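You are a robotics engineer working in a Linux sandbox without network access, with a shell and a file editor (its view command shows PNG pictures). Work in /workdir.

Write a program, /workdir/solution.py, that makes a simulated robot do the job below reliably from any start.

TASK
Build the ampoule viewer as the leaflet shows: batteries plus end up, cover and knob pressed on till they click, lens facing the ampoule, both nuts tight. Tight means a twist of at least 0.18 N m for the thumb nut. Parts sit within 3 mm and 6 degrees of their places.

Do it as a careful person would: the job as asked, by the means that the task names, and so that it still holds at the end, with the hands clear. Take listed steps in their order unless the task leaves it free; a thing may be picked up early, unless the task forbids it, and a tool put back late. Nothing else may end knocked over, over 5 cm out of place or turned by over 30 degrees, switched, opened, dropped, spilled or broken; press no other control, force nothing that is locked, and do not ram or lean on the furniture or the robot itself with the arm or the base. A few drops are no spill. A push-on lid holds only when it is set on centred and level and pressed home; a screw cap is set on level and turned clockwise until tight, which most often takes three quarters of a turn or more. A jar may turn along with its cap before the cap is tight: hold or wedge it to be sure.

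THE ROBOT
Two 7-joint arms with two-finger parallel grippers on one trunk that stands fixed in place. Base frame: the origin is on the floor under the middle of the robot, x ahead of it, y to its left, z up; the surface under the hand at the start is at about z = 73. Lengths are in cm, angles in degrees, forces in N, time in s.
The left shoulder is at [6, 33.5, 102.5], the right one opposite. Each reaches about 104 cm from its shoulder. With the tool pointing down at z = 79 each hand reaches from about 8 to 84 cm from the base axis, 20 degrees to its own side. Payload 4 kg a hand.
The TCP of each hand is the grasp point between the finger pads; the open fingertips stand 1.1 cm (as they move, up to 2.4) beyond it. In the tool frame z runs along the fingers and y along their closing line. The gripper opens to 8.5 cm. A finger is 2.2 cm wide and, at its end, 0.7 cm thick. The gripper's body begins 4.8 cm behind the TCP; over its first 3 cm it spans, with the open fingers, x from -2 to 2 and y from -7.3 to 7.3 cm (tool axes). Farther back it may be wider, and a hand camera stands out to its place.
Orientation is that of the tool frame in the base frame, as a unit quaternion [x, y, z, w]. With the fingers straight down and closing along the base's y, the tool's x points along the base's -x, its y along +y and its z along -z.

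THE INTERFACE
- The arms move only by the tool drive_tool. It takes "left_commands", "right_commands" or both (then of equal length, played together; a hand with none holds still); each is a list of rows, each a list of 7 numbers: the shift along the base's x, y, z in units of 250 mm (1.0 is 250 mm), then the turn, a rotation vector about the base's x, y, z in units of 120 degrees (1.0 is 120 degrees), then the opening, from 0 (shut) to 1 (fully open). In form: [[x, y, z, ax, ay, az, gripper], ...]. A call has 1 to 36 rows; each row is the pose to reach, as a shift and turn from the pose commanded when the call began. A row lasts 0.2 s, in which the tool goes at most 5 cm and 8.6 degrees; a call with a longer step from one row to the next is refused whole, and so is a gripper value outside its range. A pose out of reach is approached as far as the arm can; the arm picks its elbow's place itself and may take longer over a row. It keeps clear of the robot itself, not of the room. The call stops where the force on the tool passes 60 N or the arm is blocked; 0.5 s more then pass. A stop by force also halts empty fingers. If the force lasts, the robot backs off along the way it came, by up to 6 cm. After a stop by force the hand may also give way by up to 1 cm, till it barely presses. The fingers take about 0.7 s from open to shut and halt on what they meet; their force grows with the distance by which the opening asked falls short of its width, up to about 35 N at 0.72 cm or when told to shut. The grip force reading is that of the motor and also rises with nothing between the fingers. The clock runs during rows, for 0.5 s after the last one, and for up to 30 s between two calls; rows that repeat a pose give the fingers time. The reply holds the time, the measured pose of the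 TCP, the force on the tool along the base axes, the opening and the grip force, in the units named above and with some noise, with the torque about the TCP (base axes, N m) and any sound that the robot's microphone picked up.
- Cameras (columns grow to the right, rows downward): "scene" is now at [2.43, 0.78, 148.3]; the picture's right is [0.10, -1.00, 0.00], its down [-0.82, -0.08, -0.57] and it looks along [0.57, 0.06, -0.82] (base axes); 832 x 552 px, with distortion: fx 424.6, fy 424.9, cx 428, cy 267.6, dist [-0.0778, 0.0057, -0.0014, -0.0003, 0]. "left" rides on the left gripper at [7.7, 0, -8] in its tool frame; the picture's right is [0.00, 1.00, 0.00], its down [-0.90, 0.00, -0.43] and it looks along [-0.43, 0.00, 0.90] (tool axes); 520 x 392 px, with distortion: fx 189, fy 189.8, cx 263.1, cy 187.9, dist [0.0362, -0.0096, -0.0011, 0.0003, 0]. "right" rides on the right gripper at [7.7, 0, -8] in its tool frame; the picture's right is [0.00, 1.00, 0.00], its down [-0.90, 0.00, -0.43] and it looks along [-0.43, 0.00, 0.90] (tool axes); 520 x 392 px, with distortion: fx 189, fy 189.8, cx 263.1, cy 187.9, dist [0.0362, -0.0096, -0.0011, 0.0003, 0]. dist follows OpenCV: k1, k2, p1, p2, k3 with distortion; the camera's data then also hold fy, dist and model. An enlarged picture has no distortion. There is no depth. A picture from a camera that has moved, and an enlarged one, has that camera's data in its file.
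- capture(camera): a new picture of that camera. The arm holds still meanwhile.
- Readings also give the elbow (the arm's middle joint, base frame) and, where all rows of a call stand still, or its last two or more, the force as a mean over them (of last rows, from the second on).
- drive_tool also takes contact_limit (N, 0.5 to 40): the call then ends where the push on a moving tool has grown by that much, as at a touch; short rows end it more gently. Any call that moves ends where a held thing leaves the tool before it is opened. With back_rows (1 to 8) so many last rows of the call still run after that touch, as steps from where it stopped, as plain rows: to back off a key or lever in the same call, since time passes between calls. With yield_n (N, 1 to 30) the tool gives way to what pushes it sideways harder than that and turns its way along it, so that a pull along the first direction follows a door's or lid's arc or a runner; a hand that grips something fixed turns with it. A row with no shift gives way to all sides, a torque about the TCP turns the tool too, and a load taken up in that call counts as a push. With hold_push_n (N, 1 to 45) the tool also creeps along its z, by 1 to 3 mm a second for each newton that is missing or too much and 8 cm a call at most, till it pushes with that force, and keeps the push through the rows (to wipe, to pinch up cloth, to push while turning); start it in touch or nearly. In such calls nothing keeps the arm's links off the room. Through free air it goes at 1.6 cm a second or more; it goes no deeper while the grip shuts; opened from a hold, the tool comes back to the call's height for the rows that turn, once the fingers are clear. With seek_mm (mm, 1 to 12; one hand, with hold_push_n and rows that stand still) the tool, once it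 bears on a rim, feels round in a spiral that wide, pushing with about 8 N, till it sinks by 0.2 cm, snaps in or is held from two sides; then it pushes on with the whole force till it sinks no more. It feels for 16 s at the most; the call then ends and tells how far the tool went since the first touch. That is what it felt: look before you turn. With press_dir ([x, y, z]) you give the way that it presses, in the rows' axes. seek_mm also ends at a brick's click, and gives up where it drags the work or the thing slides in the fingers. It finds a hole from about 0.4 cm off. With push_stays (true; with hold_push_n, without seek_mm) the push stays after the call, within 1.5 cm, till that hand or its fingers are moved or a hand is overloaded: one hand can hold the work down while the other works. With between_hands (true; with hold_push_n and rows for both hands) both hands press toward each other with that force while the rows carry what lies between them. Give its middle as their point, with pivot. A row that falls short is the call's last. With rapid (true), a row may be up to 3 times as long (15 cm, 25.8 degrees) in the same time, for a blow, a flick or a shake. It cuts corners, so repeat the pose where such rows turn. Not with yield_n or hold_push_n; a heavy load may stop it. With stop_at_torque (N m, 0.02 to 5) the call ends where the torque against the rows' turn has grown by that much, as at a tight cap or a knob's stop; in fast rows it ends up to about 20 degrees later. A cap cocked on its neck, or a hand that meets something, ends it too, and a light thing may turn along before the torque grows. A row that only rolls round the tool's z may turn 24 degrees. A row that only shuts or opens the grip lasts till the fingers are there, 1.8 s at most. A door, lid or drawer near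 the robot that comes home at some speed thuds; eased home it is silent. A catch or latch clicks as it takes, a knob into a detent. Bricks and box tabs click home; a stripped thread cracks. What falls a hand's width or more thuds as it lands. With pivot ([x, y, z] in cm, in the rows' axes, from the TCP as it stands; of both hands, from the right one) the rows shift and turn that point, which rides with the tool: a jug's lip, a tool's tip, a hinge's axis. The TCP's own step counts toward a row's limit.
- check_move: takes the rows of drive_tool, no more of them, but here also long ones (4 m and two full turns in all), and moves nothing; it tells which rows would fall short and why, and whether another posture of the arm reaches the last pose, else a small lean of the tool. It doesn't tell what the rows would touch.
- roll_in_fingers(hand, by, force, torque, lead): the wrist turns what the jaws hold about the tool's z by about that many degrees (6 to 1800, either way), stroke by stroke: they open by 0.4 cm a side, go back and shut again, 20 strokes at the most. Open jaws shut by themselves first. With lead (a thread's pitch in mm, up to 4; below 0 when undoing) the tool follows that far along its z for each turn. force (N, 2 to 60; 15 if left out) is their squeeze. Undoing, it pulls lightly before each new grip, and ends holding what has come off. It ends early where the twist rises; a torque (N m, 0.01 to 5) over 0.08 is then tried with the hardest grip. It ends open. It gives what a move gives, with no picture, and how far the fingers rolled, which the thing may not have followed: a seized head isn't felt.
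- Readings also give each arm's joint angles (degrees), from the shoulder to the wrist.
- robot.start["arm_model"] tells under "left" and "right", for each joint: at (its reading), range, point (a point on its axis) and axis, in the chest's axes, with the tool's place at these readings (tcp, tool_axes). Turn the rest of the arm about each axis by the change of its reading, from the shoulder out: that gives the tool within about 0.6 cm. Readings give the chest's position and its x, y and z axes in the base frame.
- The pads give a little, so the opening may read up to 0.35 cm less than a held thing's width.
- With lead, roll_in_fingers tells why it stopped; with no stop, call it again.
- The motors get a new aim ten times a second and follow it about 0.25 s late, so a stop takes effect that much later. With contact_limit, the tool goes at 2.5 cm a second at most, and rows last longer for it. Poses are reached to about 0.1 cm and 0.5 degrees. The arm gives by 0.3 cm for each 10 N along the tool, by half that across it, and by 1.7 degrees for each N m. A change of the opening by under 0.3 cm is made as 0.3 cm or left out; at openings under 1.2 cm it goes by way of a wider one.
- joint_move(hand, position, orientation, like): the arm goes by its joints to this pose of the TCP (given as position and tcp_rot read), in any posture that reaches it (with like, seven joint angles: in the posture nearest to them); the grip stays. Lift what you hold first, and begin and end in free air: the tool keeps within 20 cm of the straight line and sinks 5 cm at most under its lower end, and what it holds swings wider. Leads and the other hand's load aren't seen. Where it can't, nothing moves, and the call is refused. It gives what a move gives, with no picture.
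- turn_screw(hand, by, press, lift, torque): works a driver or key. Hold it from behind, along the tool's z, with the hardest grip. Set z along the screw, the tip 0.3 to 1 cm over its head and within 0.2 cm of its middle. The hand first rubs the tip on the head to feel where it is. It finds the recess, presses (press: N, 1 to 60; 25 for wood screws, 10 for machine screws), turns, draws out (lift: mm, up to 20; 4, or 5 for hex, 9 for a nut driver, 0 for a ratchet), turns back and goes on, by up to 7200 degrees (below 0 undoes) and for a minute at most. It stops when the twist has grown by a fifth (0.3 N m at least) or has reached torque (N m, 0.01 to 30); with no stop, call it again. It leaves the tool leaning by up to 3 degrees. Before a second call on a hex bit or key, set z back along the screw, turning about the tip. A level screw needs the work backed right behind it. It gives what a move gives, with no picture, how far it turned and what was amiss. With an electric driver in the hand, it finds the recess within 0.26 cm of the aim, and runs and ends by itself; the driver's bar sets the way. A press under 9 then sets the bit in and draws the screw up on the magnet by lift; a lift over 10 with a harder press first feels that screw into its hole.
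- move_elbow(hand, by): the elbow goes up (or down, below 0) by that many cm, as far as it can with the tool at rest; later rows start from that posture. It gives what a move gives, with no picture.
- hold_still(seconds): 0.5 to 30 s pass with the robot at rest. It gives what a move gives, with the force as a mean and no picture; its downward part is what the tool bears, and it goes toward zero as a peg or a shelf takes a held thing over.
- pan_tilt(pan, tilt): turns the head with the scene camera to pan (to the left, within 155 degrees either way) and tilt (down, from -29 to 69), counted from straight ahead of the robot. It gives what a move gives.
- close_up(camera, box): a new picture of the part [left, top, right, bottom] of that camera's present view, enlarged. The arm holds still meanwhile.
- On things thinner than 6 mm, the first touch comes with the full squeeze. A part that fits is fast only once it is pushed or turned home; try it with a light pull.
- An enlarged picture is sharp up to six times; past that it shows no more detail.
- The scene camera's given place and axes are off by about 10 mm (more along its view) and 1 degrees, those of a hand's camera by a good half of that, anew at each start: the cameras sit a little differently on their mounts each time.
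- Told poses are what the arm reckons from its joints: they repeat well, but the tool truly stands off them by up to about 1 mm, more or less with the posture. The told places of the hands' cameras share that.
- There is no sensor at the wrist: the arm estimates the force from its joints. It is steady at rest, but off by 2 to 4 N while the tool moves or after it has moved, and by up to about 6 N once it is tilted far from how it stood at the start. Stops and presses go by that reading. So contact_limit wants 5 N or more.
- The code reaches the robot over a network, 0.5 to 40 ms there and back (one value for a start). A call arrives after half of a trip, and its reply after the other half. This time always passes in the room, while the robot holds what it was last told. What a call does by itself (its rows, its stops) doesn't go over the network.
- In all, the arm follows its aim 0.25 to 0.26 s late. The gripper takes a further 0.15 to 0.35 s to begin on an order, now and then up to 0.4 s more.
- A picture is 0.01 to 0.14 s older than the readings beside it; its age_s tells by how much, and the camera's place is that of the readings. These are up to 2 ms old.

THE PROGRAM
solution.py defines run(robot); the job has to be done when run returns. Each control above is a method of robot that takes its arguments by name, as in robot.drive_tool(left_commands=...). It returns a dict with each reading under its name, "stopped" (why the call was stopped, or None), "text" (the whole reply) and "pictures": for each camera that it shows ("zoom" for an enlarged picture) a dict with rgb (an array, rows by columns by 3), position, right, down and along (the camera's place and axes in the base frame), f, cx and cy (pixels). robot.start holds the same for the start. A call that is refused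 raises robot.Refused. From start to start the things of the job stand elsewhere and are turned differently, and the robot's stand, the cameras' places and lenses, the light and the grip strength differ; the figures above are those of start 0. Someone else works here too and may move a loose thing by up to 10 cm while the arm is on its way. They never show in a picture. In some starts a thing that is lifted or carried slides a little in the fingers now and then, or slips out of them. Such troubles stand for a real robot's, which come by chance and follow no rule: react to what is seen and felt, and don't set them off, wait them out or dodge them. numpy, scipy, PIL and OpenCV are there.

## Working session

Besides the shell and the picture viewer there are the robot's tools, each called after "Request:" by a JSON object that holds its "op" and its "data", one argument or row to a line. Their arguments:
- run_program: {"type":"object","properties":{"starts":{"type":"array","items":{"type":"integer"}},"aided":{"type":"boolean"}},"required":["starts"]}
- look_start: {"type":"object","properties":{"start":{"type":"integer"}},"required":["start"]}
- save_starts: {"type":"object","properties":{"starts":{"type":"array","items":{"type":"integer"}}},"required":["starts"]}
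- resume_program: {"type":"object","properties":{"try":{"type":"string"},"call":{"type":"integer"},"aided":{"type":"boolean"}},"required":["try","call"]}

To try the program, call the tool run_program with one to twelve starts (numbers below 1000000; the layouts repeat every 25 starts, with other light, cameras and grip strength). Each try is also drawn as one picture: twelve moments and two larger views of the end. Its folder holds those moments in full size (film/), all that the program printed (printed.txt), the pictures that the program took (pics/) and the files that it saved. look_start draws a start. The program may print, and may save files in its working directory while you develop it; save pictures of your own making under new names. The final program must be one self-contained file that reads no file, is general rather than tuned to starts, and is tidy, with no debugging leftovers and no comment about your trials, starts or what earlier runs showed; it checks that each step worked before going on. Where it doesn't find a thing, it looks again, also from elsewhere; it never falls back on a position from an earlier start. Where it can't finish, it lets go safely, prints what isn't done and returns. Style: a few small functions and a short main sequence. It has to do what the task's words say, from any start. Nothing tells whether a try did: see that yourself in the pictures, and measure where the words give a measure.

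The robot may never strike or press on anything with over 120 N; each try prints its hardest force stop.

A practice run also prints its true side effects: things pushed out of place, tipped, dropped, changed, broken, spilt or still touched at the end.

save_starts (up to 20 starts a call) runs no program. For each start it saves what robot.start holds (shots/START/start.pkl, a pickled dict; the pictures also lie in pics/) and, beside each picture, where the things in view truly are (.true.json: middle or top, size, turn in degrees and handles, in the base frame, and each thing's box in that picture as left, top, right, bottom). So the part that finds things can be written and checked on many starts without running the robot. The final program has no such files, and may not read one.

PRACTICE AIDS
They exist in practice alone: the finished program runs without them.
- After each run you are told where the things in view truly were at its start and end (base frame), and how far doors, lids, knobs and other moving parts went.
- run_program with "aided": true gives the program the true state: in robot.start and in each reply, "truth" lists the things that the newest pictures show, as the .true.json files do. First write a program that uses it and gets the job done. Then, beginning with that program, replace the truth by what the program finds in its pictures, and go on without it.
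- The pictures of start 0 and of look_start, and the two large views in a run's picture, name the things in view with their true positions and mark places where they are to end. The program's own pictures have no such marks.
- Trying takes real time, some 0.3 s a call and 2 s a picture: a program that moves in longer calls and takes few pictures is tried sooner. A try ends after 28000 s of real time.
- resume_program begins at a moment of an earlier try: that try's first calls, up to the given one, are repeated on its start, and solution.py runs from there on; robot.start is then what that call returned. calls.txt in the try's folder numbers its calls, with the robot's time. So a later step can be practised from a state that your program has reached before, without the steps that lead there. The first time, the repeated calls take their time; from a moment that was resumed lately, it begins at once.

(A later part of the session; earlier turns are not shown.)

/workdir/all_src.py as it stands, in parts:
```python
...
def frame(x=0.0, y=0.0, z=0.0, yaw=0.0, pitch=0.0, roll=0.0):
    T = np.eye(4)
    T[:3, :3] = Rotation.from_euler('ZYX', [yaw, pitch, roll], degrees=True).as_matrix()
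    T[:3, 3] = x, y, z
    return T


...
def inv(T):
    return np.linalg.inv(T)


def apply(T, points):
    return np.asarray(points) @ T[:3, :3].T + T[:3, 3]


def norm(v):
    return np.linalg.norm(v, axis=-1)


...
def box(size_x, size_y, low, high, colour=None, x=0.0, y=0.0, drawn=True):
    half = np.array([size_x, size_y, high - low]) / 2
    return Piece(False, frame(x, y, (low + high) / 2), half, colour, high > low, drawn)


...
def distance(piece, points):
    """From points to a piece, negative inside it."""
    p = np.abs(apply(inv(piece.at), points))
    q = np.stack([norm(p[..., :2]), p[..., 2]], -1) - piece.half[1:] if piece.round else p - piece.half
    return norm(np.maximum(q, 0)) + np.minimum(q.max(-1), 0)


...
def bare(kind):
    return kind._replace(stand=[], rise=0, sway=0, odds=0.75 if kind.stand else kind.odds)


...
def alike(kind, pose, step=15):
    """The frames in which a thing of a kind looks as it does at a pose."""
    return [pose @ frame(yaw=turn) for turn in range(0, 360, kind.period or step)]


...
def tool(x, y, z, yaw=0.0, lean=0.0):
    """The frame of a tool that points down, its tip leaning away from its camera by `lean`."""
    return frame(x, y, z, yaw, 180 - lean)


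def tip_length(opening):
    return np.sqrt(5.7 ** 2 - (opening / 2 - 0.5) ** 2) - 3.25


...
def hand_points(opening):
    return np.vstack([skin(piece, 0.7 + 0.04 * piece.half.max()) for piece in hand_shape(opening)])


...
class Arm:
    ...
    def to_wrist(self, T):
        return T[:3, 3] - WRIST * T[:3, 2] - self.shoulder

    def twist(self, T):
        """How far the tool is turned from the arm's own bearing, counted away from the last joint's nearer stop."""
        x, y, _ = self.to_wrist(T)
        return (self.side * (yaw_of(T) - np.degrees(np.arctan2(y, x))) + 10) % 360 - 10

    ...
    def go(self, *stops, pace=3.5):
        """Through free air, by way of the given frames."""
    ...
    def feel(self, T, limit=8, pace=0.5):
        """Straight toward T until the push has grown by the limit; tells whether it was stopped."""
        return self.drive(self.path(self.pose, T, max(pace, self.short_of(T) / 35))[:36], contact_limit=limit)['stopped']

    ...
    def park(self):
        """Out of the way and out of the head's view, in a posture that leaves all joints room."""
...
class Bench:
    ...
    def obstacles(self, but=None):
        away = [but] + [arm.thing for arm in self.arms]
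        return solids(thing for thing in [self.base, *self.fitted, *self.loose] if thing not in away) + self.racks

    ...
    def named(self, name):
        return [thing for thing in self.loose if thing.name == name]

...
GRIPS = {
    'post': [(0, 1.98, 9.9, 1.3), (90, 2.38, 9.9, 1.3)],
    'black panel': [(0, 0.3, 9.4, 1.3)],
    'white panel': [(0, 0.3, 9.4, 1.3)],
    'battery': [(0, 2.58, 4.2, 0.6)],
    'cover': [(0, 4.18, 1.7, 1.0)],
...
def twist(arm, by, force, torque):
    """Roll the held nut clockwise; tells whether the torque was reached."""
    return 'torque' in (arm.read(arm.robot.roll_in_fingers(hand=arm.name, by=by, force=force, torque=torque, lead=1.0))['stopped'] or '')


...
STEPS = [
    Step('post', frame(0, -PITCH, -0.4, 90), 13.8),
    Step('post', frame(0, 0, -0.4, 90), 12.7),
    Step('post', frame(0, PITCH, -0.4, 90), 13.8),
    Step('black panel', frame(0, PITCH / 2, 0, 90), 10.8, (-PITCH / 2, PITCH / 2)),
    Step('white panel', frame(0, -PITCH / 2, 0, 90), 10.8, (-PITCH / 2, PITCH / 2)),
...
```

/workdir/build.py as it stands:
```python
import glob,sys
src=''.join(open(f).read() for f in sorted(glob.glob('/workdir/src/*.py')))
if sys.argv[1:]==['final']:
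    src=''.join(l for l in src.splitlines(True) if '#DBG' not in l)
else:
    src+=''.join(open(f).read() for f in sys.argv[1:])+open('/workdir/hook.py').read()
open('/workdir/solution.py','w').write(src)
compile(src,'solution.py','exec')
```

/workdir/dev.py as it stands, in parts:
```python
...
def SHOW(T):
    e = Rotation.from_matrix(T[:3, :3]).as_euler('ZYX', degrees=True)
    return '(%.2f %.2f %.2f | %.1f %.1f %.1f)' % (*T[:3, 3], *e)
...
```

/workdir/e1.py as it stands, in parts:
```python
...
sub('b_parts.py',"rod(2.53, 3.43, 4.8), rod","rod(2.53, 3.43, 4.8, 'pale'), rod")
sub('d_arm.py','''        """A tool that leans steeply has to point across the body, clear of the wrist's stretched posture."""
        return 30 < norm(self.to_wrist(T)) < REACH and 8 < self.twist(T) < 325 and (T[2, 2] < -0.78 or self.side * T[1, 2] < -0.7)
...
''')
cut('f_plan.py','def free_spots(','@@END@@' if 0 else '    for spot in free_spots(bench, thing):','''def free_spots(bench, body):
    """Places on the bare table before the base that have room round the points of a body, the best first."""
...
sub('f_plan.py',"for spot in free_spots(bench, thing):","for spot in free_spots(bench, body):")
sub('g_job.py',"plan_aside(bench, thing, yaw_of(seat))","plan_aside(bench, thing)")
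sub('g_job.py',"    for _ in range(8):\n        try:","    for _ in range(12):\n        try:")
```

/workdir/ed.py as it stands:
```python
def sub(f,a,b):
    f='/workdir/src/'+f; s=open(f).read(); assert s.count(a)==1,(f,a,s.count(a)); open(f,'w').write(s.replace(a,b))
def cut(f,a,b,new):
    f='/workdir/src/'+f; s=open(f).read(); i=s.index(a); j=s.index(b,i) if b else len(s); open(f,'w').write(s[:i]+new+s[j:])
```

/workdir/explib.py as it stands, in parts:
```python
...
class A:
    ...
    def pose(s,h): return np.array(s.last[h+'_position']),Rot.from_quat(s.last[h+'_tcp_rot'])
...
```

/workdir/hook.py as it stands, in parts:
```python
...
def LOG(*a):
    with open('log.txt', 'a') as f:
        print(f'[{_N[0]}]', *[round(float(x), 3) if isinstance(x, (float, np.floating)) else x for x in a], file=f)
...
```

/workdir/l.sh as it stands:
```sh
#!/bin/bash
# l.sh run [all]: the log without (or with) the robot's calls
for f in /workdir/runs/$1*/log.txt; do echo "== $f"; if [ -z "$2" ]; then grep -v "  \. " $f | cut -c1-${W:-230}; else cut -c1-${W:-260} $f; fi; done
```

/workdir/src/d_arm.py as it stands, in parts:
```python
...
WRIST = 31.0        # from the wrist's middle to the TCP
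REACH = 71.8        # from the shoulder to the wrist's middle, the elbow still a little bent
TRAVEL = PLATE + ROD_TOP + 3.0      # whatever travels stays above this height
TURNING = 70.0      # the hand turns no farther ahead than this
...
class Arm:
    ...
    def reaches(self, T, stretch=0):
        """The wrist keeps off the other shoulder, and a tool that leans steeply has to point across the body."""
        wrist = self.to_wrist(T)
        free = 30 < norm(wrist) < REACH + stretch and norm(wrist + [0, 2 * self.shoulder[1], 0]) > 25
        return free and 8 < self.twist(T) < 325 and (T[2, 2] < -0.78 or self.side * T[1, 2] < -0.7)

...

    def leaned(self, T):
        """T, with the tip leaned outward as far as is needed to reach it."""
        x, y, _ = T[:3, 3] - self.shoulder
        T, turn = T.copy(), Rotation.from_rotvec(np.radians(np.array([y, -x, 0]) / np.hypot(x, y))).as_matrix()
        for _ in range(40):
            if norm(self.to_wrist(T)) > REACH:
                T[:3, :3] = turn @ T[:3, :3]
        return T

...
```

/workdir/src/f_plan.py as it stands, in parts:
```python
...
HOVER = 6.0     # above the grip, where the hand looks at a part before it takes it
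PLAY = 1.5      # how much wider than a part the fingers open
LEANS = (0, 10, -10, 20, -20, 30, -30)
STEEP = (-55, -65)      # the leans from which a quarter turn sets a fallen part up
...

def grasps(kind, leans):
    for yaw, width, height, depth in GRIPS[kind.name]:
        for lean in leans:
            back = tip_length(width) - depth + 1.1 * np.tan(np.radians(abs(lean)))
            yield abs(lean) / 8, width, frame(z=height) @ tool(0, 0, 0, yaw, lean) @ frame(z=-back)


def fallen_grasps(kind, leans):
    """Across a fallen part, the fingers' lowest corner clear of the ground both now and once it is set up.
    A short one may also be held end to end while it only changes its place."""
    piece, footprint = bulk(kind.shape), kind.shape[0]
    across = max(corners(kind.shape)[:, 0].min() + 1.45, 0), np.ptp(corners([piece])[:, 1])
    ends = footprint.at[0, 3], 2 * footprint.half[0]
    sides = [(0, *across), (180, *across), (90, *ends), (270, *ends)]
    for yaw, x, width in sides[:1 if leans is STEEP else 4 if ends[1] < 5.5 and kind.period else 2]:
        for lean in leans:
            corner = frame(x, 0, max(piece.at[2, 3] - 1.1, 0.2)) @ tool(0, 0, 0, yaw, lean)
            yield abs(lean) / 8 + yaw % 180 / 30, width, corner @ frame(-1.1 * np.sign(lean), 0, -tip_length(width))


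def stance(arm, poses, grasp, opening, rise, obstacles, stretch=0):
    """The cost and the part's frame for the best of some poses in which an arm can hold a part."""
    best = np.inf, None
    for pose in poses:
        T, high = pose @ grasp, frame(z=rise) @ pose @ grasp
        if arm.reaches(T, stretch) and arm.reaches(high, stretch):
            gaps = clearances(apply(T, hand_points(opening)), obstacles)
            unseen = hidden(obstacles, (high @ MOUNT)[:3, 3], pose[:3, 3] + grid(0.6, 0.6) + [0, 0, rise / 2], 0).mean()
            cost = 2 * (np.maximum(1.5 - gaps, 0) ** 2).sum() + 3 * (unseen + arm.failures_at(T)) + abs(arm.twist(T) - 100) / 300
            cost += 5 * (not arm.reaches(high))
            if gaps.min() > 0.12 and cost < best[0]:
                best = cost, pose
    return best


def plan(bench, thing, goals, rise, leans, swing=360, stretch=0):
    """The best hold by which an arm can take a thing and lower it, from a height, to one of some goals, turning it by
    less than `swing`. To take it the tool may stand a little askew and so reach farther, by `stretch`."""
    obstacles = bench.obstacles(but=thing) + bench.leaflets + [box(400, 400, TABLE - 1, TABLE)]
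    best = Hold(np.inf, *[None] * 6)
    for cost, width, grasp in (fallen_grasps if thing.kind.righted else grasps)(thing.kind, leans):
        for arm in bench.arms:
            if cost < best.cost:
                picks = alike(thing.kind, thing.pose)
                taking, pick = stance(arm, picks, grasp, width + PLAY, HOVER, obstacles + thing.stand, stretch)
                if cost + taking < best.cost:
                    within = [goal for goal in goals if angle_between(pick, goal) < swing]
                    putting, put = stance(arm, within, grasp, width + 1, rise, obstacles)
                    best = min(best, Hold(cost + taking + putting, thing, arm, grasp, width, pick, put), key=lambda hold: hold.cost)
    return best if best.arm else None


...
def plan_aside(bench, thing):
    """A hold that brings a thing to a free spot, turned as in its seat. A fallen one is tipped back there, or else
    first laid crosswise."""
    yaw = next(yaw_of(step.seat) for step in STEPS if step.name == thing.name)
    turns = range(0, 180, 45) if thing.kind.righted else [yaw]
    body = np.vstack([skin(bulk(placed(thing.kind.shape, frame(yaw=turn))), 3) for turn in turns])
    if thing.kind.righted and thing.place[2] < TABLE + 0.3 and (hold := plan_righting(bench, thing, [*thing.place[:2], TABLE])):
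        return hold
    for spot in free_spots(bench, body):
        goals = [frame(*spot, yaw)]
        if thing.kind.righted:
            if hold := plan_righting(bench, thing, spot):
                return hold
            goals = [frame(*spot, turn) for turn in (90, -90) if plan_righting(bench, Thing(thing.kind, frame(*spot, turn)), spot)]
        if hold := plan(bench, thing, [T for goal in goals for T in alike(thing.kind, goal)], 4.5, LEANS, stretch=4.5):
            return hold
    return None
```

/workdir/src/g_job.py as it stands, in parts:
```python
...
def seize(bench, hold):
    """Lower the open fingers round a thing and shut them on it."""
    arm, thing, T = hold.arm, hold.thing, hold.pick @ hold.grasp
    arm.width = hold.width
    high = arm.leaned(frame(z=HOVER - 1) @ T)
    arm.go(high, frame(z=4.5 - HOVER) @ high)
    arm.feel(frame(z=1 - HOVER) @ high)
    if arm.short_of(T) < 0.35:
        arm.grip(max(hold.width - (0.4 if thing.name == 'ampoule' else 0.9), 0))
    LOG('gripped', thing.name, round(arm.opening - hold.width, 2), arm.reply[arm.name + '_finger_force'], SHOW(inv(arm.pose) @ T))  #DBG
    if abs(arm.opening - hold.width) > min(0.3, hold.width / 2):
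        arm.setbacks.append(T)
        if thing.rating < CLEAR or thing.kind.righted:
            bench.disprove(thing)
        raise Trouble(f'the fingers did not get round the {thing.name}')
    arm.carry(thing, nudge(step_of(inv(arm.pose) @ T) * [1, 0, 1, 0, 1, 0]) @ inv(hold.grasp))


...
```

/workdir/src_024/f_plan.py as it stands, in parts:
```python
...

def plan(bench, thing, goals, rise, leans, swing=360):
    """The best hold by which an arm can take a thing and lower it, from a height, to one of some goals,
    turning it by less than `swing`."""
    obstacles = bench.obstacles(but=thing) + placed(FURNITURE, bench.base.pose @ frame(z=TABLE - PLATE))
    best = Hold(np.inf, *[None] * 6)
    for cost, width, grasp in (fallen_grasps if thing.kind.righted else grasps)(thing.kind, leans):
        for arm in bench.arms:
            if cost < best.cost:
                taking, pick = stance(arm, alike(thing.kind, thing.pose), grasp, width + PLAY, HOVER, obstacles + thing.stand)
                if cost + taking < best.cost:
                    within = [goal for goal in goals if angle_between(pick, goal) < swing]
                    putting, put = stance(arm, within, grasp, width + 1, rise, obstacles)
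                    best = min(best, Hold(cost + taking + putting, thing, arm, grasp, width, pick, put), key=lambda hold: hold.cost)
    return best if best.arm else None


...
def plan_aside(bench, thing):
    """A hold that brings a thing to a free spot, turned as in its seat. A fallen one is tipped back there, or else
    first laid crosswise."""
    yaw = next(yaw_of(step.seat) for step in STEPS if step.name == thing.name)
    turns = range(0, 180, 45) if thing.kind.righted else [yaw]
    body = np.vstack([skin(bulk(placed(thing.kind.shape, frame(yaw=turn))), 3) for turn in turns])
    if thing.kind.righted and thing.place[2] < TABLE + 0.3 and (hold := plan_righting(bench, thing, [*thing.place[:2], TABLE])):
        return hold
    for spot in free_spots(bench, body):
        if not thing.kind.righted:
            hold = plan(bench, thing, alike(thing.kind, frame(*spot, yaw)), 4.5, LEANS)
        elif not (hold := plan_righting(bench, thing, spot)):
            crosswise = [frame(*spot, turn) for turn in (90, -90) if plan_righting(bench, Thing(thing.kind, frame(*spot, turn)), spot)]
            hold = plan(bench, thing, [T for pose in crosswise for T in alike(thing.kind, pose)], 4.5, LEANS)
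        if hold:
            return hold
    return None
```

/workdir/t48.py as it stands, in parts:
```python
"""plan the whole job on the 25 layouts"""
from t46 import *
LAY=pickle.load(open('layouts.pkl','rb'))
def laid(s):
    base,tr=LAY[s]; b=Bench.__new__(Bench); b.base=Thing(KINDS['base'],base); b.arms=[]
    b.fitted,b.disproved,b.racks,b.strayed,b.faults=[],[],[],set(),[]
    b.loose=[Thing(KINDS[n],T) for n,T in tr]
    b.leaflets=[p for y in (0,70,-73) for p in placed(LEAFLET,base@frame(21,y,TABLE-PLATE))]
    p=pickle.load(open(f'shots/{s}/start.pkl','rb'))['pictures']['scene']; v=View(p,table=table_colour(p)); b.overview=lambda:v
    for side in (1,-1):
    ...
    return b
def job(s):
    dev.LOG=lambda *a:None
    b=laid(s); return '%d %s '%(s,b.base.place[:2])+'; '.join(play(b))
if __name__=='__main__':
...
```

View /workdir/m1.png

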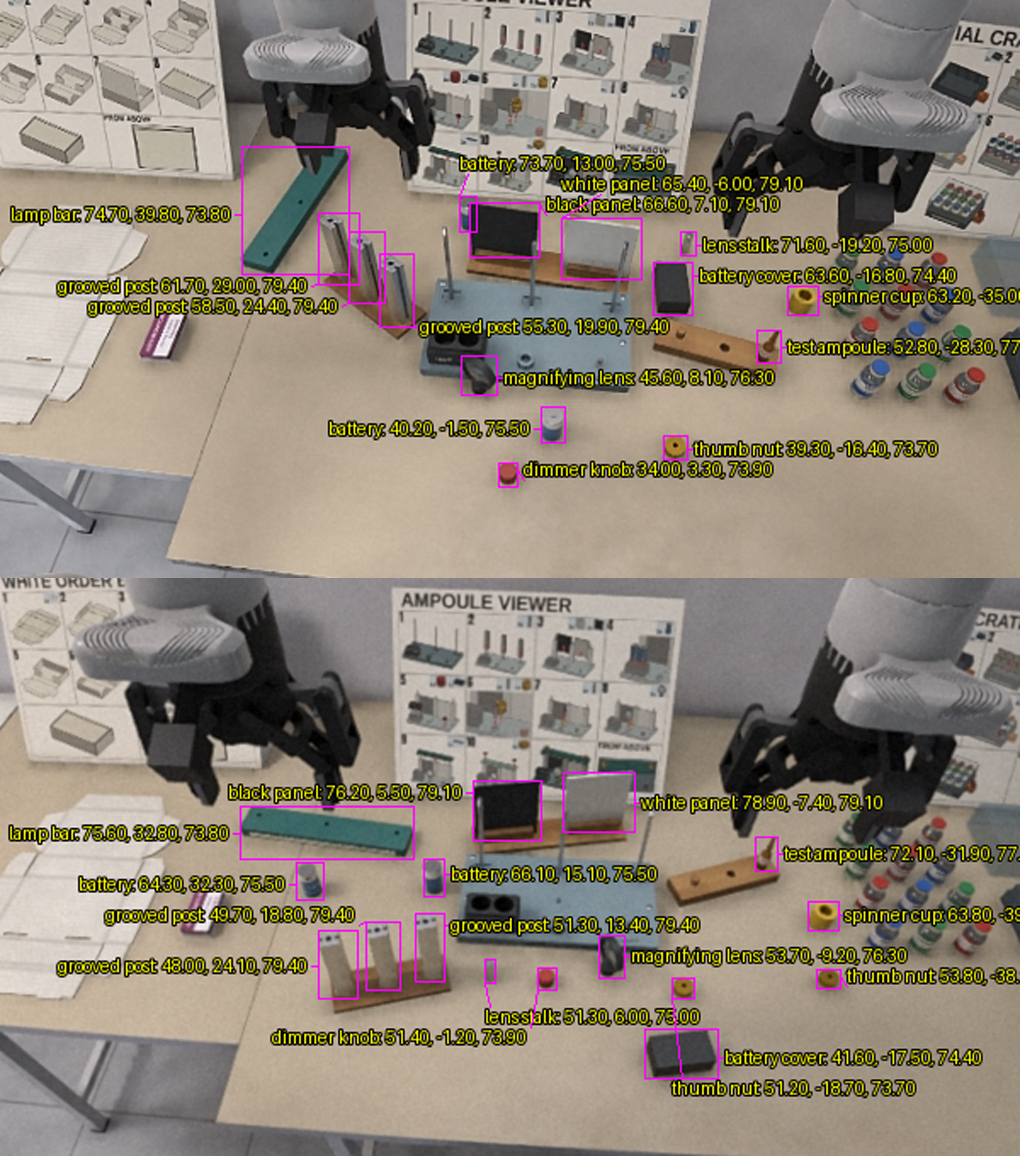

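```bash
cd /workdir; export OMP_NUM_THREADS=1; cat > t49.py <<'E'
from t48 import *
dev.LOG=lambda *a:None
def upto(s,name):
    b=laid(s)
    for step in STEPS:
        if step.name==name: return b,step
        t=b.named(step.name)[0]; b.racks+=t.stand; b.loose.remove(t); t.kind,t.pose=bare(t.kind),b.base.pose@step.seat; b.fitted.append(t)
def worst(T,opening,obs):
    P=apply(T,hand_points(opening)); d=[distance(p,P).min() for p in obs]; k=int(np.argmin(d)); return '%.1f@%s'%(d[k],np.round(obs[k].at[:3,3]).astype(int))
def show(s,name,leans,rolls=(0,),maxd=75):
    b,step=upto(s,name); t=b.named(name)[0]; obs=b.obstacles(but=t)+b.leaflets+[box(400,400,72,73)]
    print('==',s,name)
    for (yaw,width,height,depth) in GRIPS[name]:
      for lean in leans:
        back = tip_length(width) - depth + 1.1 * np.tan(np.radians(abs(lean))); g=frame(z=height) @ tool(0, 0, 0, yaw, lean) @ frame(z=-back)
        for a in b.arms:
            for p in alike(t.kind,t.pose):
              for r in rolls:
                T=p@frame(roll=r)@g; d=norm(a.to_wrist(T)); dh=norm(a.to_wrist(frame(z=6)@T))
                if d<maxd and 8<a.twist(T)<325:
                    puts=[(norm(a.to_wrist(frame(z=step.entry+3)@q@g)),a.twist(q@g),worst(q@g,width+1,obs)) for q in alike(t.kind,b.base.pose@step.seat)]
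                    print(a.name[0],'g',yaw,'lean',lean,'roll',r,'d %.1f %.1f tw %.0f'%(d,dh,a.twist(T)),worst(T,width+1.5,obs+t.stand),'| put',' '.join('%.1f/%.0f/%s'%x for x in puts if x[0]<74))
if __name__=='__main__':
    for s in (18,24):
        for n in ('black panel','white panel'): show(s,n,(-20,-30,-35,-38,-45),(0,2.5,-2.5),73.3)
    show(22,'lens',(0,20,-20,30,-30))
E
python3 t49.py
```

```text
== 18 black panel
l g 0 lean -30 roll -2.5 d 73.3 74.3 tw 97 3.6@[69 14 80] | put 67.7/98/0.9@[69 14 81]
l g 0 lean -35 roll -2.5 d 72.9 73.8 tw 95 3.3@[69 14 80] | put 67.0/96/0.6@[69 14 81]
l g 0 lean -38 roll -2.5 d 72.8 73.6 tw 94 3.1@[69 14 80] | put 66.5/95/0.4@[69 14 81]
l g 0 lean -45 roll -2.5 d 72.5 73.1 tw 91 2.7@[69 14 80] | put 65.6/92/0.1@[69 14 80]
r g 0 lean -45 roll 2.5 d 72.5 73.1 tw 104 2.0@[69  2 80] | put 68.0/106/0.1@[69  2 80]
== 18 white panel
r g 0 lean -20 roll 2.5 d 72.7 73.9 tw 104 2.0@[69 -8 80] | put 70.6/107/1.6@[69 -8 80]
r g 0 lean -30 roll 0 d 73.0 74.0 tw 100 2.6@[69 -8 80] | put 68.6/103/0.9@[69 -8 81]
r g 0 lean -30 roll 2.5 d 71.4 72.4 tw 100 2.0@[69 -8 80] | put 68.6/103/0.9@[69 -8 81]
r g 0 lean -35 roll 0 d 72.5 73.4 tw 98 2.7@[69 -8 80] | put 67.6/100/0.6@[69 -8 81]
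r g 0 lean -35 roll 2.5 d 70.9 71.8 tw 98 2.1@[69 -8 80] | put 67.6/100/0.6@[69 -8 81]
r g 0 lean -38 roll 0 d 72.2 73.0 tw 96 2.7@[69 -8 80] | put 67.1/99/0.4@[69 -8 81]
r g 0 lean -38 roll 2.5 d 70.7 71.5 tw 97 2.2@[69 -8 80] | put 67.1/99/0.4@[69 -8 81]
r g 0 lean -45 roll 0 d 71.7 72.3 tw 94 2.8@[69 -8 80] | put 65.9/96/0.1@[69 -8 80]
r g 0 lean -45 roll 2.5 d 70.3 70.9 tw 94 2.3@[69 -8 80] | put 65.9/96/0.1@[69 -8 80]
r g 0 lean -45 roll -2.5 d 73.2 73.8 tw 94 3.4@[69 -8 80] | put 65.9/96/0.1@[69 -8 80]
== 24 black panel
l g 0 lean -20 roll 0 d 70.9 72.1 tw 116 0.9@[69  8 81] | put 70.6/107/1.6@[69  8 80]
l g 0 lean -20 roll 2.5 d 72.5 73.6 tw 116 1.2@[69  8 81] | put 70.6/107/1.6@[69  8 80]
l g 0 lean -20 roll -2.5 d 69.4 70.6 tw 117 0.8@[69  8 81] | put 70.6/107/1.6@[69  8 80]
l g 0 lean -30 roll 0 d 68.5 69.5 tw 112 0.0@[69  8 81] | put 68.6/103/0.9@[69  8 81]
l g 0 lean -30 roll 2.5 d 70.0 71.0 tw 112 0.6@[69  8 81] | put 68.6/103/0.9@[69  8 81]
l g 0 lean -30 roll -2.5 d 66.9 68.0 tw 113 0.0@[69  8 81] | put 68.6/103/0.9@[69  8 81]
l g 0 lean -35 roll 0 d 67.4 68.3 tw 110 -0.1@[69  8 81] | put 67.6/100/0.6@[69  8 81]
l g 0 lean -35 roll 2.5 d 68.9 69.8 tw 110 0.4@[69  8 81] | put 67.6/100/0.6@[69  8 81]
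l g 0 lean -35 roll -2.5 d 65.9 66.9 tw 111 0.0@[69  8 81] | put 67.6/100/0.6@[69  8 81]
l g 0 lean -38 roll 0 d 66.8 67.7 tw 109 -0.0@[69  8 81] | put 67.1/99/0.4@[69  8 81]
l g 0 lean -38 roll 2.5 d 68.3 69.1 tw 109 0.4@[69  8 81] | put 67.1/99/0.4@[69  8 81]
l g 0 lean -38 roll -2.5 d 65.4 66.2 tw 109 0.1@[69  8 81] | put 67.1/99/0.4@[69  8 81]
l g 0 lean -45 roll 0 d 65.6 66.3 tw 106 -0.0@[69  8 81] | put 65.9/96/0.1@[69  8 80]
l g 0 lean -45 roll 2.5 d 67.0 67.7 tw 106 0.4@[69  8 81] | put 65.9/96/0.1@[69  8 80]
l g 0 lean -45 roll -2.5 d 64.3 64.9 tw 107 0.1@[69  8 80] | put 65.9/96/0.1@[69  8 80]
== 24 white panel
l g 0 lean -30 roll -2.5 d 73.0 74.0 tw 122 2.3@[69 -2 80] | put 71.7/112/1.1@[69 -2 80]
l g 0 lean -35 roll 0 d 72.9 73.8 tw 120 2.4@[69 -2 80] | put 70.4/110/0.8@[69 -2 80]
l g 0 lean -35 roll -2.5 d 71.6 72.5 tw 121 2.0@[69 -2 80] | put 70.4/110/0.8@[69 -2 80]
l g 0 lean -38 roll 0 d 72.1 72.9 tw 119 2.3@[69 -2 80] | put 69.6/109/0.6@[69 -2 80]
l g 0 lean -38 roll -2.5 d 70.8 71.6 tw 120 1.8@[69 -2 80] | put 69.6/109/0.6@[69 -2 80]
l g 0 lean -45 roll 0 d 70.5 71.1 tw 117 1.9@[69 -2 80] | put 68.0/106/0.1@[69 -2 80]
l g 0 lean -45 roll 2.5 d 71.7 72.3 tw 116 2.4@[69 -2 80] | put 68.0/106/0.1@[69 -2 80]
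l g 0 lean -45 roll -2.5 d 69.2 69.8 tw 117 1.3@[69 -2 80] | put 68.0/106/0.1@[69 -2 80]
== 22 lens
l g 0 lean 0 roll 0 d 47.8 49.2 tw 270 -0.1@[50 11 79] | put 55.7/126/1.9@[54  2 82] 55.7/306/1.9@[54  2 82]
l g 0 lean 0 roll 0 d 47.8 49.2 tw 90 -0.1@[50 11 79] | put 55.7/126/1.9@[54  2 82] 55.7/306/1.9@[54  2 82]
r g 0 lean 0 roll 0 d 58.1 59.2 tw 169 -0.1@[50 11 79] | put 58.6/310/1.9@[54  2 82] 58.6/130/1.9@[54  2 82]
l g 0 lean 20 roll 0 d 48.9 50.1 tw 256 -0.4@[50 11 79] | put 62.3/134/1.9@[54  2 82] 49.8/295/1.9@[54  2 82]
l g 0 lean 20 roll 0 d 48.8 50.0 tw 103 -0.2@[50 11 79] | put 62.3/134/1.9@[54  2 82] 49.8/295/1.9@[54  2 82]
r g 0 lean 20 roll 0 d 68.9 69.7 tw 171 -0.4@[50 11 79] | put 52.0/300/1.9@[54  2 82] 65.7/138/1.9@[54  2 82]
l g 0 lean -20 roll 0 d 48.8 50.0 tw 283 -0.2@[50 11 79] | put 49.8/115/1.9@[54  2 82] 62.3/314/1.9@[54  2 82]
l g 0 lean -20 roll 0 d 48.9 50.1 tw 76 -0.4@[50 11 79] | put 49.8/115/1.9@[54  2 82] 62.3/314/1.9@[54  2 82]
r g 0 lean -20 roll 0 d 47.0 48.2 tw 167 -0.2@[50 11 79] | put 65.7/318/1.9@[54  2 82] 52.0/120/1.9@[54  2 82]
l g 0 lean 30 roll 0 d 50.2 51.1 tw 250 -0.6@[50 11 79] | put 65.5/138/2.0@[54  2 82] 47.3/289/2.0@[54  2 82]
l g 0 lean 30 roll 0 d 50.0 50.9 tw 109 -0.1@[50 11 79] | put 65.5/138/2.0@[54  2 82] 47.3/289/2.0@[54  2 82]
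r g 0 lean 30 roll 0 d 73.9 74.5 tw 172 -0.6@[50 11 79] | put 49.0/294/2.0@[54  2 82] 69.2/141/2.0@[54  2 82]
l g 0 lean -30 roll 0 d 50.0 50.9 tw 289 -0.1@[50 11 79] | put 47.3/109/2.0@[54  2 82] 65.5/318/2.0@[54  2 82]
l g 0 lean -30 roll 0 d 50.2 51.1 tw 70 -0.6@[50 11 79] | put 47.3/109/2.0@[54  2 82] 65.5/318/2.0@[54  2 82]
r g 0 lean -30 roll 0 d 41.6 42.7 tw 165 -0.1@[50 11 79] | put 69.2/321/2.0@[54  2 82] 49.0/114/2.0@[54  2 82]
l g 90 lean 0 roll 0 d 47.5 48.7 tw 180 -1.0@[50 11 79] | put 55.2/216/1.3@[50 11 79] 55.2/36/1.3@[50 11 79]
r g 90 lean 0 roll 0 d 57.8 58.8 tw 79 -1.0@[50 11 79] | put 58.1/220/1.3@[50 11 79] 58.1/40/1.3@[50 11 79]
r g 90 lean 0 roll 0 d 57.8 58.8 tw 259 -1.0@[50 11 79] | put 58.1/220/1.3@[50 11 79] 58.1/40/1.3@[50 11 79]
l g 90 lean 20 roll 0 d 58.4 59.3 tw 180 -1.4@[50 11 79] | put 63.9/210/1.0@[59  2 80] 46.5/44/1.4@[50 11 79]
r g 90 lean 20 roll 0 d 56.7 57.6 tw 91 -0.7@[50 11 79] | put 66.5/214/1.0@[59  2 80] 50.0/48/1.4@[50 11 79]
r g 90 lean 20 roll 0 d 60.7 61.5 tw 249 -1.4@[50 11 79] | put 66.5/214/1.0@[59  2 80] 50.0/48/1.4@[50 11 79]
l g 90 lean -20 roll 0 d 36.3 37.6 tw 180 -0.7@[50 11 79] | put 46.5/224/1.4@[50 11 79] 63.9/30/1.4@[50 11 79]
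r g 90 lean -20 roll 0 d 60.7 61.5 tw 69 -1.4@[50 11 79] | put 50.0/228/1.4@[50 11 79] 66.5/34/1.4@[50 11 79]
r g 90 lean -20 roll 0 d 56.7 57.6 tw 271 -0.7@[50 11 79] | put 50.0/228/1.4@[50 11 79] 66.5/34/1.4@[50 11 79]
l g 90 lean 30 roll 0 d 63.5 64.1 tw 180 -1.3@[50 11 79] | put 68.0/208/0.0@[59  2 80] 42.4/49/1.5@[50 11 79]
r g 90 lean 30 roll 0 d 56.8 57.5 tw 96 -0.5@[50 11 79] | put 70.4/211/0.0@[59  2 80] 46.2/54/1.5@[50 11 79]
r g 90 lean 30 roll 0 d 62.6 63.2 tw 244 -1.3@[50 11 79] | put 70.4/211/0.0@[59  2 80] 46.2/54/1.5@[50 11 79]
l g 90 lean -30 roll 0 d 30.8 31.9 tw 180 -0.5@[50 11 79] | put 42.4/229/1.5@[50 11 79] 68.0/28/0.5@[59  2 80]
r g 90 lean -30 roll 0 d 62.6 63.2 tw 64 -1.3@[50 11 79] | put 46.2/234/1.5@[50 11 79] 70.4/31/0.5@[59  2 80]
r g 90 lean -30 roll 0 d 56.8 57.5 tw 276 -0.5@[50 11 79] | put 46.2/234/1.5@[50 11 79] 70.4/31/0.5@[59  2 80]
```

```bash
cd /workdir; grep -h "inspect .*panel" runs/02[45]*/log.txt | cut -c1-130; cat > x5.py <<'E'

def run(robot):
    b=Bench(robot); a=b.arms[0]; b.arms[1].park()
    a.asked=2
    for d in (72.0,72.6,72.9,73.1,73.3,73.5):
        T=tool(70,8,92,90,-38)
        for _ in range(30): T[0,3]+=d-norm(a.to_wrist(T))
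        try:
            a.go(frame(z=2)@T,pace=2)
        except Trouble as e: LOG('T',e)
        LOG('d',d,'high',norm(a.to_wrist(frame(z=2)@T)),SHOW(inv(a.pose)@frame(z=2)@T),a.reply['left_joint angles'])
        s=a.feel(T,8,.5)
        LOG('d',d,s,SHOW(inv(a.pose)@T),a.reply['left_joint angles'],a.reply['left_wrist_force'])
E
python3 build.py x5.py
```

```text
[92] inspect black panel (69.17 -0.37 73.75 | 95.5 -0.0 -0.0) -> (69.22 -0.44 73.75 | 94.9 -0.0 -1.9) 0.581 [0:0.58 0:0.60]
[113] inspect white panel (70.27 -13.49 73.75 | 95.1 -0.0 -0.0) -> (70.52 -13.57 73.75 | 95.3 0.0 -1.8) 0.579 [0:0.58 0:0.59]
[91] inspect black panel (69.59 -3.91 73.75 | 90.0 -0.0 -0.0) -> (69.60 -3.88 73.75 | 90.0 -0.0 -0.6) 0.596 [0:0.60 0:0.52]
[111] inspect white panel (69.55 -17.09 73.75 | 89.8 -0.0 -0.0) -> (69.55 -17.13 73.75 | 89.8 -0.0 -0.1) 0.569 [0:0.57 0:0.57]
[97] inspect black panel (71.61 20.32 73.75 | 95.9 0.0 -0.0) -> (71.89 20.39 73.75 | 96.1 0.0 -2.0) 0.582 [0:0.58 0:0.52]
[117] inspect white panel (73.17 7.20 73.75 | 92.5 0.0 0.0) -> (72.86 7.17 73.75 | 96.4 -0.0 0.0) 0.752 [0:0.43 0:0.75]
[89] inspect black panel (69.77 10.60 73.75 | 90.3 0.0 -0.0) -> (70.03 10.59 73.75 | 90.2 -0.0 -1.6) 0.549 [0:0.55 0:0.50]
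[110] inspect white panel (70.28 -2.60 73.75 | 80.5 -0.0 0.0) -> (69.77 -2.60 73.75 | 90.5 -0.0 -0.6) 0.64 [0:0.16 0:0.64]
[108] inspect black panel (64.20 24.53 73.75 | 84.3 0.0 -0.0) -> (65.69 26.29 73.75 | 95.5 0.0 -0.0) 0.799 [0:0.09 0:0.80]
[110] inspect black panel (65.69 26.29 73.75 | 95.5 0.0 -0.0) -> (66.05 26.36 73.75 | 95.4 -0.0 -1.8) 0.569 [0:0.57 0:0.57]
[130] inspect white panel (65.32 11.90 73.75 | 98.7 -0.0 -0.0) -> (67.26 13.23 73.75 | 95.6 0.0 -1.9) 0.62 [0:0.07 0:0.62]
[132] inspect white panel (67.26 13.23 73.75 | 95.6 0.0 -1.9) -> (67.28 13.23 73.75 | 95.6 0.0 -2.1) 0.642 [0:0.64 0:0.67]
[91] inspect black panel (65.91 26.24 73.75 | 94.3 0.0 -0.0) -> (66.17 26.30 73.75 | 94.7 0.0 -1.9) 0.565 [0:0.57 0:0.56]
[111] inspect white panel (66.92 13.09 73.75 | 94.7 -0.0 -0.0) -> (67.15 13.08 73.75 | 94.8 0.0 -1.7) 0.693 [0:0.69 0:0.69]
[109] inspect black panel (77.48 1.02 73.75 | -0.2 0.0 0.0) -> (75.70 -0.38 73.75 | 90.1 0.0 0.3) 0.126 [0:0.03 0:0.13 0:0.13]
[106] inspect black panel (69.06 -0.55 73.75 | 95.7 -0.0 -0.0) -> (69.26 -0.52 73.75 | 95.1 -0.0 -1.6) 0.614 [0:0.61 0:0.59]
[126] inspect white panel (70.17 -13.68 73.75 | 95.2 -0.0 -0.0) -> (70.42 -13.69 73.75 | 95.0 -0.0 -1.6) 0.606 [0:0.61 0:0.61]
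[246] inspect black panel (69.42 -3.80 73.75 | 92.2 -0.0 -0.0) -> (69.39 -3.83 73.75 | 90.5 -0.0 -0.6) 0.71 [0:0.71 0:0.65]
[266] inspect white panel (69.39 -17.00 73.75 | 90.2 -0.0 -0.0) -> (69.59 -17.04 73.75 | 90.9 0.0 -1.8) 0.562 [0:0.56 0:0.57]
[289] inspect white panel (69.73 -18.61 73.75 | 91.0 0.0 -0.0) -> (69.71 -18.71 73.75 | 90.9 0.0 1.5) 0.506 [0:0.51 0:0.39]
[88] inspect black panel (65.75 26.24 73.75 | 95.1 0.0 -0.0) -> (65.98 26.35 73.75 | 95.3 0.0 -1.8) 0.551 [0:0.55 0:0.55]
[108] inspect white panel (66.95 13.11 73.75 | 95.3 -0.0 -0.0) -> (67.17 13.20 73.75 | 95.4 0.0 -1.7) 0.632 [0:0.63 0:0.59]
```

Request:
{"op": "run_program", "data": {
  "starts": [18]
}}

```text
start 18: the program ran to its end; ended at 23 s after 13 calls; force stops 0; side effects: none; picture: runs/029_start18/film.png
truly, at the start (base frame, cm): grooved post middle [59.0, 33.0, 79.4], turned -90.0 degrees; grooved post middle [58.9, 27.4, 79.4], turned -90.0 degrees; grooved post middle [58.9, 21.8, 79.4], turned -90.0 degrees; black panel middle [78.9, 5.6, 79.1], turned -92.0 degrees; white panel middle [78.4, -7.6, 79.1], turned -92.0 degrees; lamp bar middle [68.6, 39.2, 73.8], turned 97.0 degrees; battery middle [40.3, 11.3, 75.5], turned 144.0 degrees; battery middle [84.3, 34.8, 75.5], turned -84.0 degrees; spinner cup middle [48.8, -19.9, 74.4], turned 15.0 degrees; lens stalk middle [74.0, -16.7, 75.0], turned 170.0 degrees; magnifying lens middle [53.0, 5.8, 76.3], turned 118.0 degrees; test ampoule middle [59.7, -28.8, 77.1], turned -82.0 degrees; thumb nut middle [45.5, -4.7, 73.7], turned -77.0 degrees; thumb nut middle [61.7, -35.7, 73.7], turned -103.0 degrees; battery cover middle [83.9, -28.3, 74.4], turned -109.0 degrees; dimmer knob middle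 [45.3, -31.4, 73.9], turned -52.0 degrees
truly, at the end (base frame, cm): grooved post middle [59.0, 33.0, 79.4], turned -90.0 degrees; grooved post middle [58.9, 27.4, 79.4], turned -90.0 degrees; grooved post middle [58.9, 21.8, 79.4], turned -90.0 degrees; black panel middle [78.9, 5.6, 79.1], turned -92.0 degrees; white panel middle [78.4, -7.6, 79.1], turned -92.0 degrees; lamp bar middle [68.6, 39.2, 73.8], turned 97.0 degrees; battery middle [40.3, 11.3, 75.5], turned 144.0 degrees; battery middle [84.3, 34.8, 75.5], turned -84.0 degrees; spinner cup middle [48.8, -19.9, 74.4], turned 15.0 degrees; lens stalk middle [74.0, -16.7, 75.0], turned 170.0 degrees; magnifying lens middle [53.0, 5.8, 76.3], turned 118.0 degrees; test ampoule middle [59.7, -28.8, 77.1], turned -82.0 degrees; thumb nut middle [45.5, -4.7, 73.7], turned -77.0 degrees; thumb nut middle [61.7, -35.7, 73.7], turned -103.0 degrees; battery cover middle [83.9, -28.3, 74.4], turned -109.0 degrees; dimmer knob middle [45.3, -31.4, 73.9], turned -52.0 degrees
```

```bash
cd /workdir; python3 build.py; W=220 ./l.sh 029
```

```text
== /workdir/runs/029_start18/log.txt
[2] d 72.0 high 72.413 (-0.05 0.00 -0.03 | 0.1 0.1 0.2) [0.6, 70.9, -31.8, 18.9, -7.4, 85.9, 79.9]
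[3] d 72.0 None (0.02 -0.03 0.09 | 0.1 0.1 0.1) [-0.4, 71.0, -31.9, 22.9, -7.4, 82.5, 81.3] [-1.9, -0.5, 0.9]
[4] d 72.6 high 73.01 (0.10 -0.02 -0.11 | -0.3 -0.3 -0.3) [1.0, 72.2, -31.8, 16.2, -7.5, 86.9, 80.4]
[5] d 72.6 None (-0.09 0.07 0.10 | -0.0 0.1 -0.0) [1.1, 73.3, -31.5, 16.6, -7.3, 86.0, 80.9] [-3.9, 0.3, 0.5]
[6] d 72.9 high 73.308 (0.01 -0.05 -0.11 | 0.0 0.1 0.1) [2.9, 74.8, -31.1, 8.9, -7.3, 91.5, 79.4]
[7] d 72.9 None (-0.01 0.06 0.11 | 0.0 0.1 0.1) [1.8, 74.5, -31.2, 13.5, -7.4, 87.8, 80.7] [-2.1, 0.3, 1.4]
[8] d 73.1 high 73.507 (0.00 -0.00 -0.04 | -0.0 0.1 -0.1) [3.6, 76.0, -30.9, 5.5, -7.4, 93.3, 79.3]
[9] d 73.1 None (-0.02 -0.09 0.02 | 0.1 -0.0 -0.1) [1.7, 74.5, -31.2, 13.8, -7.5, 87.4, 80.8] [-2.4, -1.6, 0.4]
[10] d 73.3 high 73.706 (0.06 -0.05 -0.00 | -0.0 -0.4 -0.1) [4.0, 77.1, -30.9, 2.8, -7.7, 94.7, 79.3]
[11] d 73.3 None (-0.00 0.10 0.00 | 0.0 0.1 0.1) [3.8, 77.6, -27.8, 5.1, -10.3, 92.6, 80.3] [-0.8, -0.8, 0.4]
[12] d 73.5 high 73.905 (-0.04 -0.17 -0.01 | -0.0 0.0 -0.3) [4.4, 77.0, -26.4, 2.4, -11.6, 94.8, 79.1]
[13] d 73.5 None (-0.01 -0.00 -0.06 | -0.0 0.3 -0.1) [4.6, 78.7, -19.0, 1.6, -18.8, 94.6, 80.0] [-1.5, 1.1, -0.4]
[13] real time 21.594 cpu 0.674
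```

```bash
cd /workdir; export OMP_NUM_THREADS=1; cp -r src src_025; python3 - <<'E'
from ed import *
sub('d_arm.py',"""REACH = 71.8        # from the shoulder to the wrist's middle, the elbow still a little bent
""","""REACH = 74.0        # from the shoulder to the wrist's middle
EASY_REACH = 71.8   # the same with the elbow still a little bent
""")
sub('d_arm.py',"def leaned(self, T):","def leaned(self, T, reach=EASY_REACH):")
sub('d_arm.py',"if norm(self.to_wrist(T)) > REACH:","if norm(self.to_wrist(T)) > reach:")
sub('g_job.py',"high = arm.leaned(frame(z=HOVER - 1) @ T)","high = arm.leaned(frame(z=HOVER - 1) @ T, REACH)")
sub('f_plan.py',"LEANS = (0, 10, -10, 20, -20, 30, -30)","LEANS = (0, 10, -10, 20, -20, 30, -30, -36)")
cut('f_plan.py',"def grasps(","def fallen_grasps",'''def grasps(kind, leans):
    """The cost, the width and the tool's frame of each way to hold a part; a flat one may be held off its middle."""
    for yaw, width, height, depth in GRIPS[kind.name]:
        for lean in leans:
            back = tip_length(width) - depth + 1.1 * np.tan(np.radians(abs(lean)))
            for x in (0, 1.2, -1.2) if width <= 1 else (0,):
                yield abs(lean) / 8 + 3 * abs(x), width, frame(x, 0, height) @ tool(0, 0, 0, yaw, lean) @ frame(z=-back)


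''')
sub('f_plan.py',"cost += 5 * (not arm.reaches(high))","cost += 2 * max(norm(arm.to_wrist(high)) - EASY_REACH, 0)")
sub('f_plan.py',"""def plan(bench, thing, goals, rise, leans, swing=360, stretch=0):
    \"\"\"The best hold by which an arm can take a thing and lower it, from a height, to one of some goals, turning it by
    less than `swing`. To take it the tool may stand a little askew and so reach farther, by `stretch`.\"\"\"
""","""def plan(bench, thing, goals, rise, leans, swing=360):
    \"\"\"The best hold by which an arm can take a thing and lower it, from a height, to one of some goals, turning it by
    less than `swing`. Where any lean will do, the tool may also take it a little askew and so reach farther.\"\"\"
    stretch = 2.3 * (leans is LEANS)
""")
sub('f_plan.py',"4.5, LEANS, stretch=4.5)","4.5, LEANS)")
E
python3 build.py; time python3 t48.py
```

```text
0 [58.8  7.5] aside lens(54,9) 0; aside nut(57,-9) 7; aside nut(76,-8) 6
1 [58.8  2.5] aside nut(77,-25) 5
2 [58.8  7.5] 
3 [63.8 -2.5] aside lens(58,-12) 0; black panel 4 r L-30; aside nut(81,-19) 6; aside nut(33,-35) 6
4 [58.8  2.5] 
5 [58.8  2.5] aside nut(72,-22) 4; MISSING nut
6 [58.8 -2.5] 
7 [63.8 -2.5] 
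8 [58.8  7.5] aside nut(63,-14) 4
9 [58.8 12.5] 
10 [58.8  2.5] 
11 [58.8  7.5] 
12 [58.8 -7.5] aside lens(53,2) 4; knob 7 r L-36
13 [58.8 -7.5] 
14 [63.8  7.5] battery 9 l L20; aside nut(80,-18) 6; aside nut(60,-9) 7
15 [58.8  2.5] aside nut(70,-11) 4
16 [58.8 12.5] aside nut(62,-14) 4
17 [58.8 12.5] nut 10 l L0
18 [68.8  2.5] black panel 13 l L-30; white panel 10 r L-30; battery 9 l L20; cover 8 r L-36
19 [58.8 12.5] 
20 [58.8  2.5] 
21 [58.8  7.5] aside lens(54,2) 2
22 [58.8  2.5] battery 12 l L-10; aside nut(75,-3) 6
23 [63.8 12.5] aside nut(80,13) 6
24 [68.8 -2.5] white panel 11 l L-36
real	3m31.747s
user	6m47.197s
sys	0m0.429s
```

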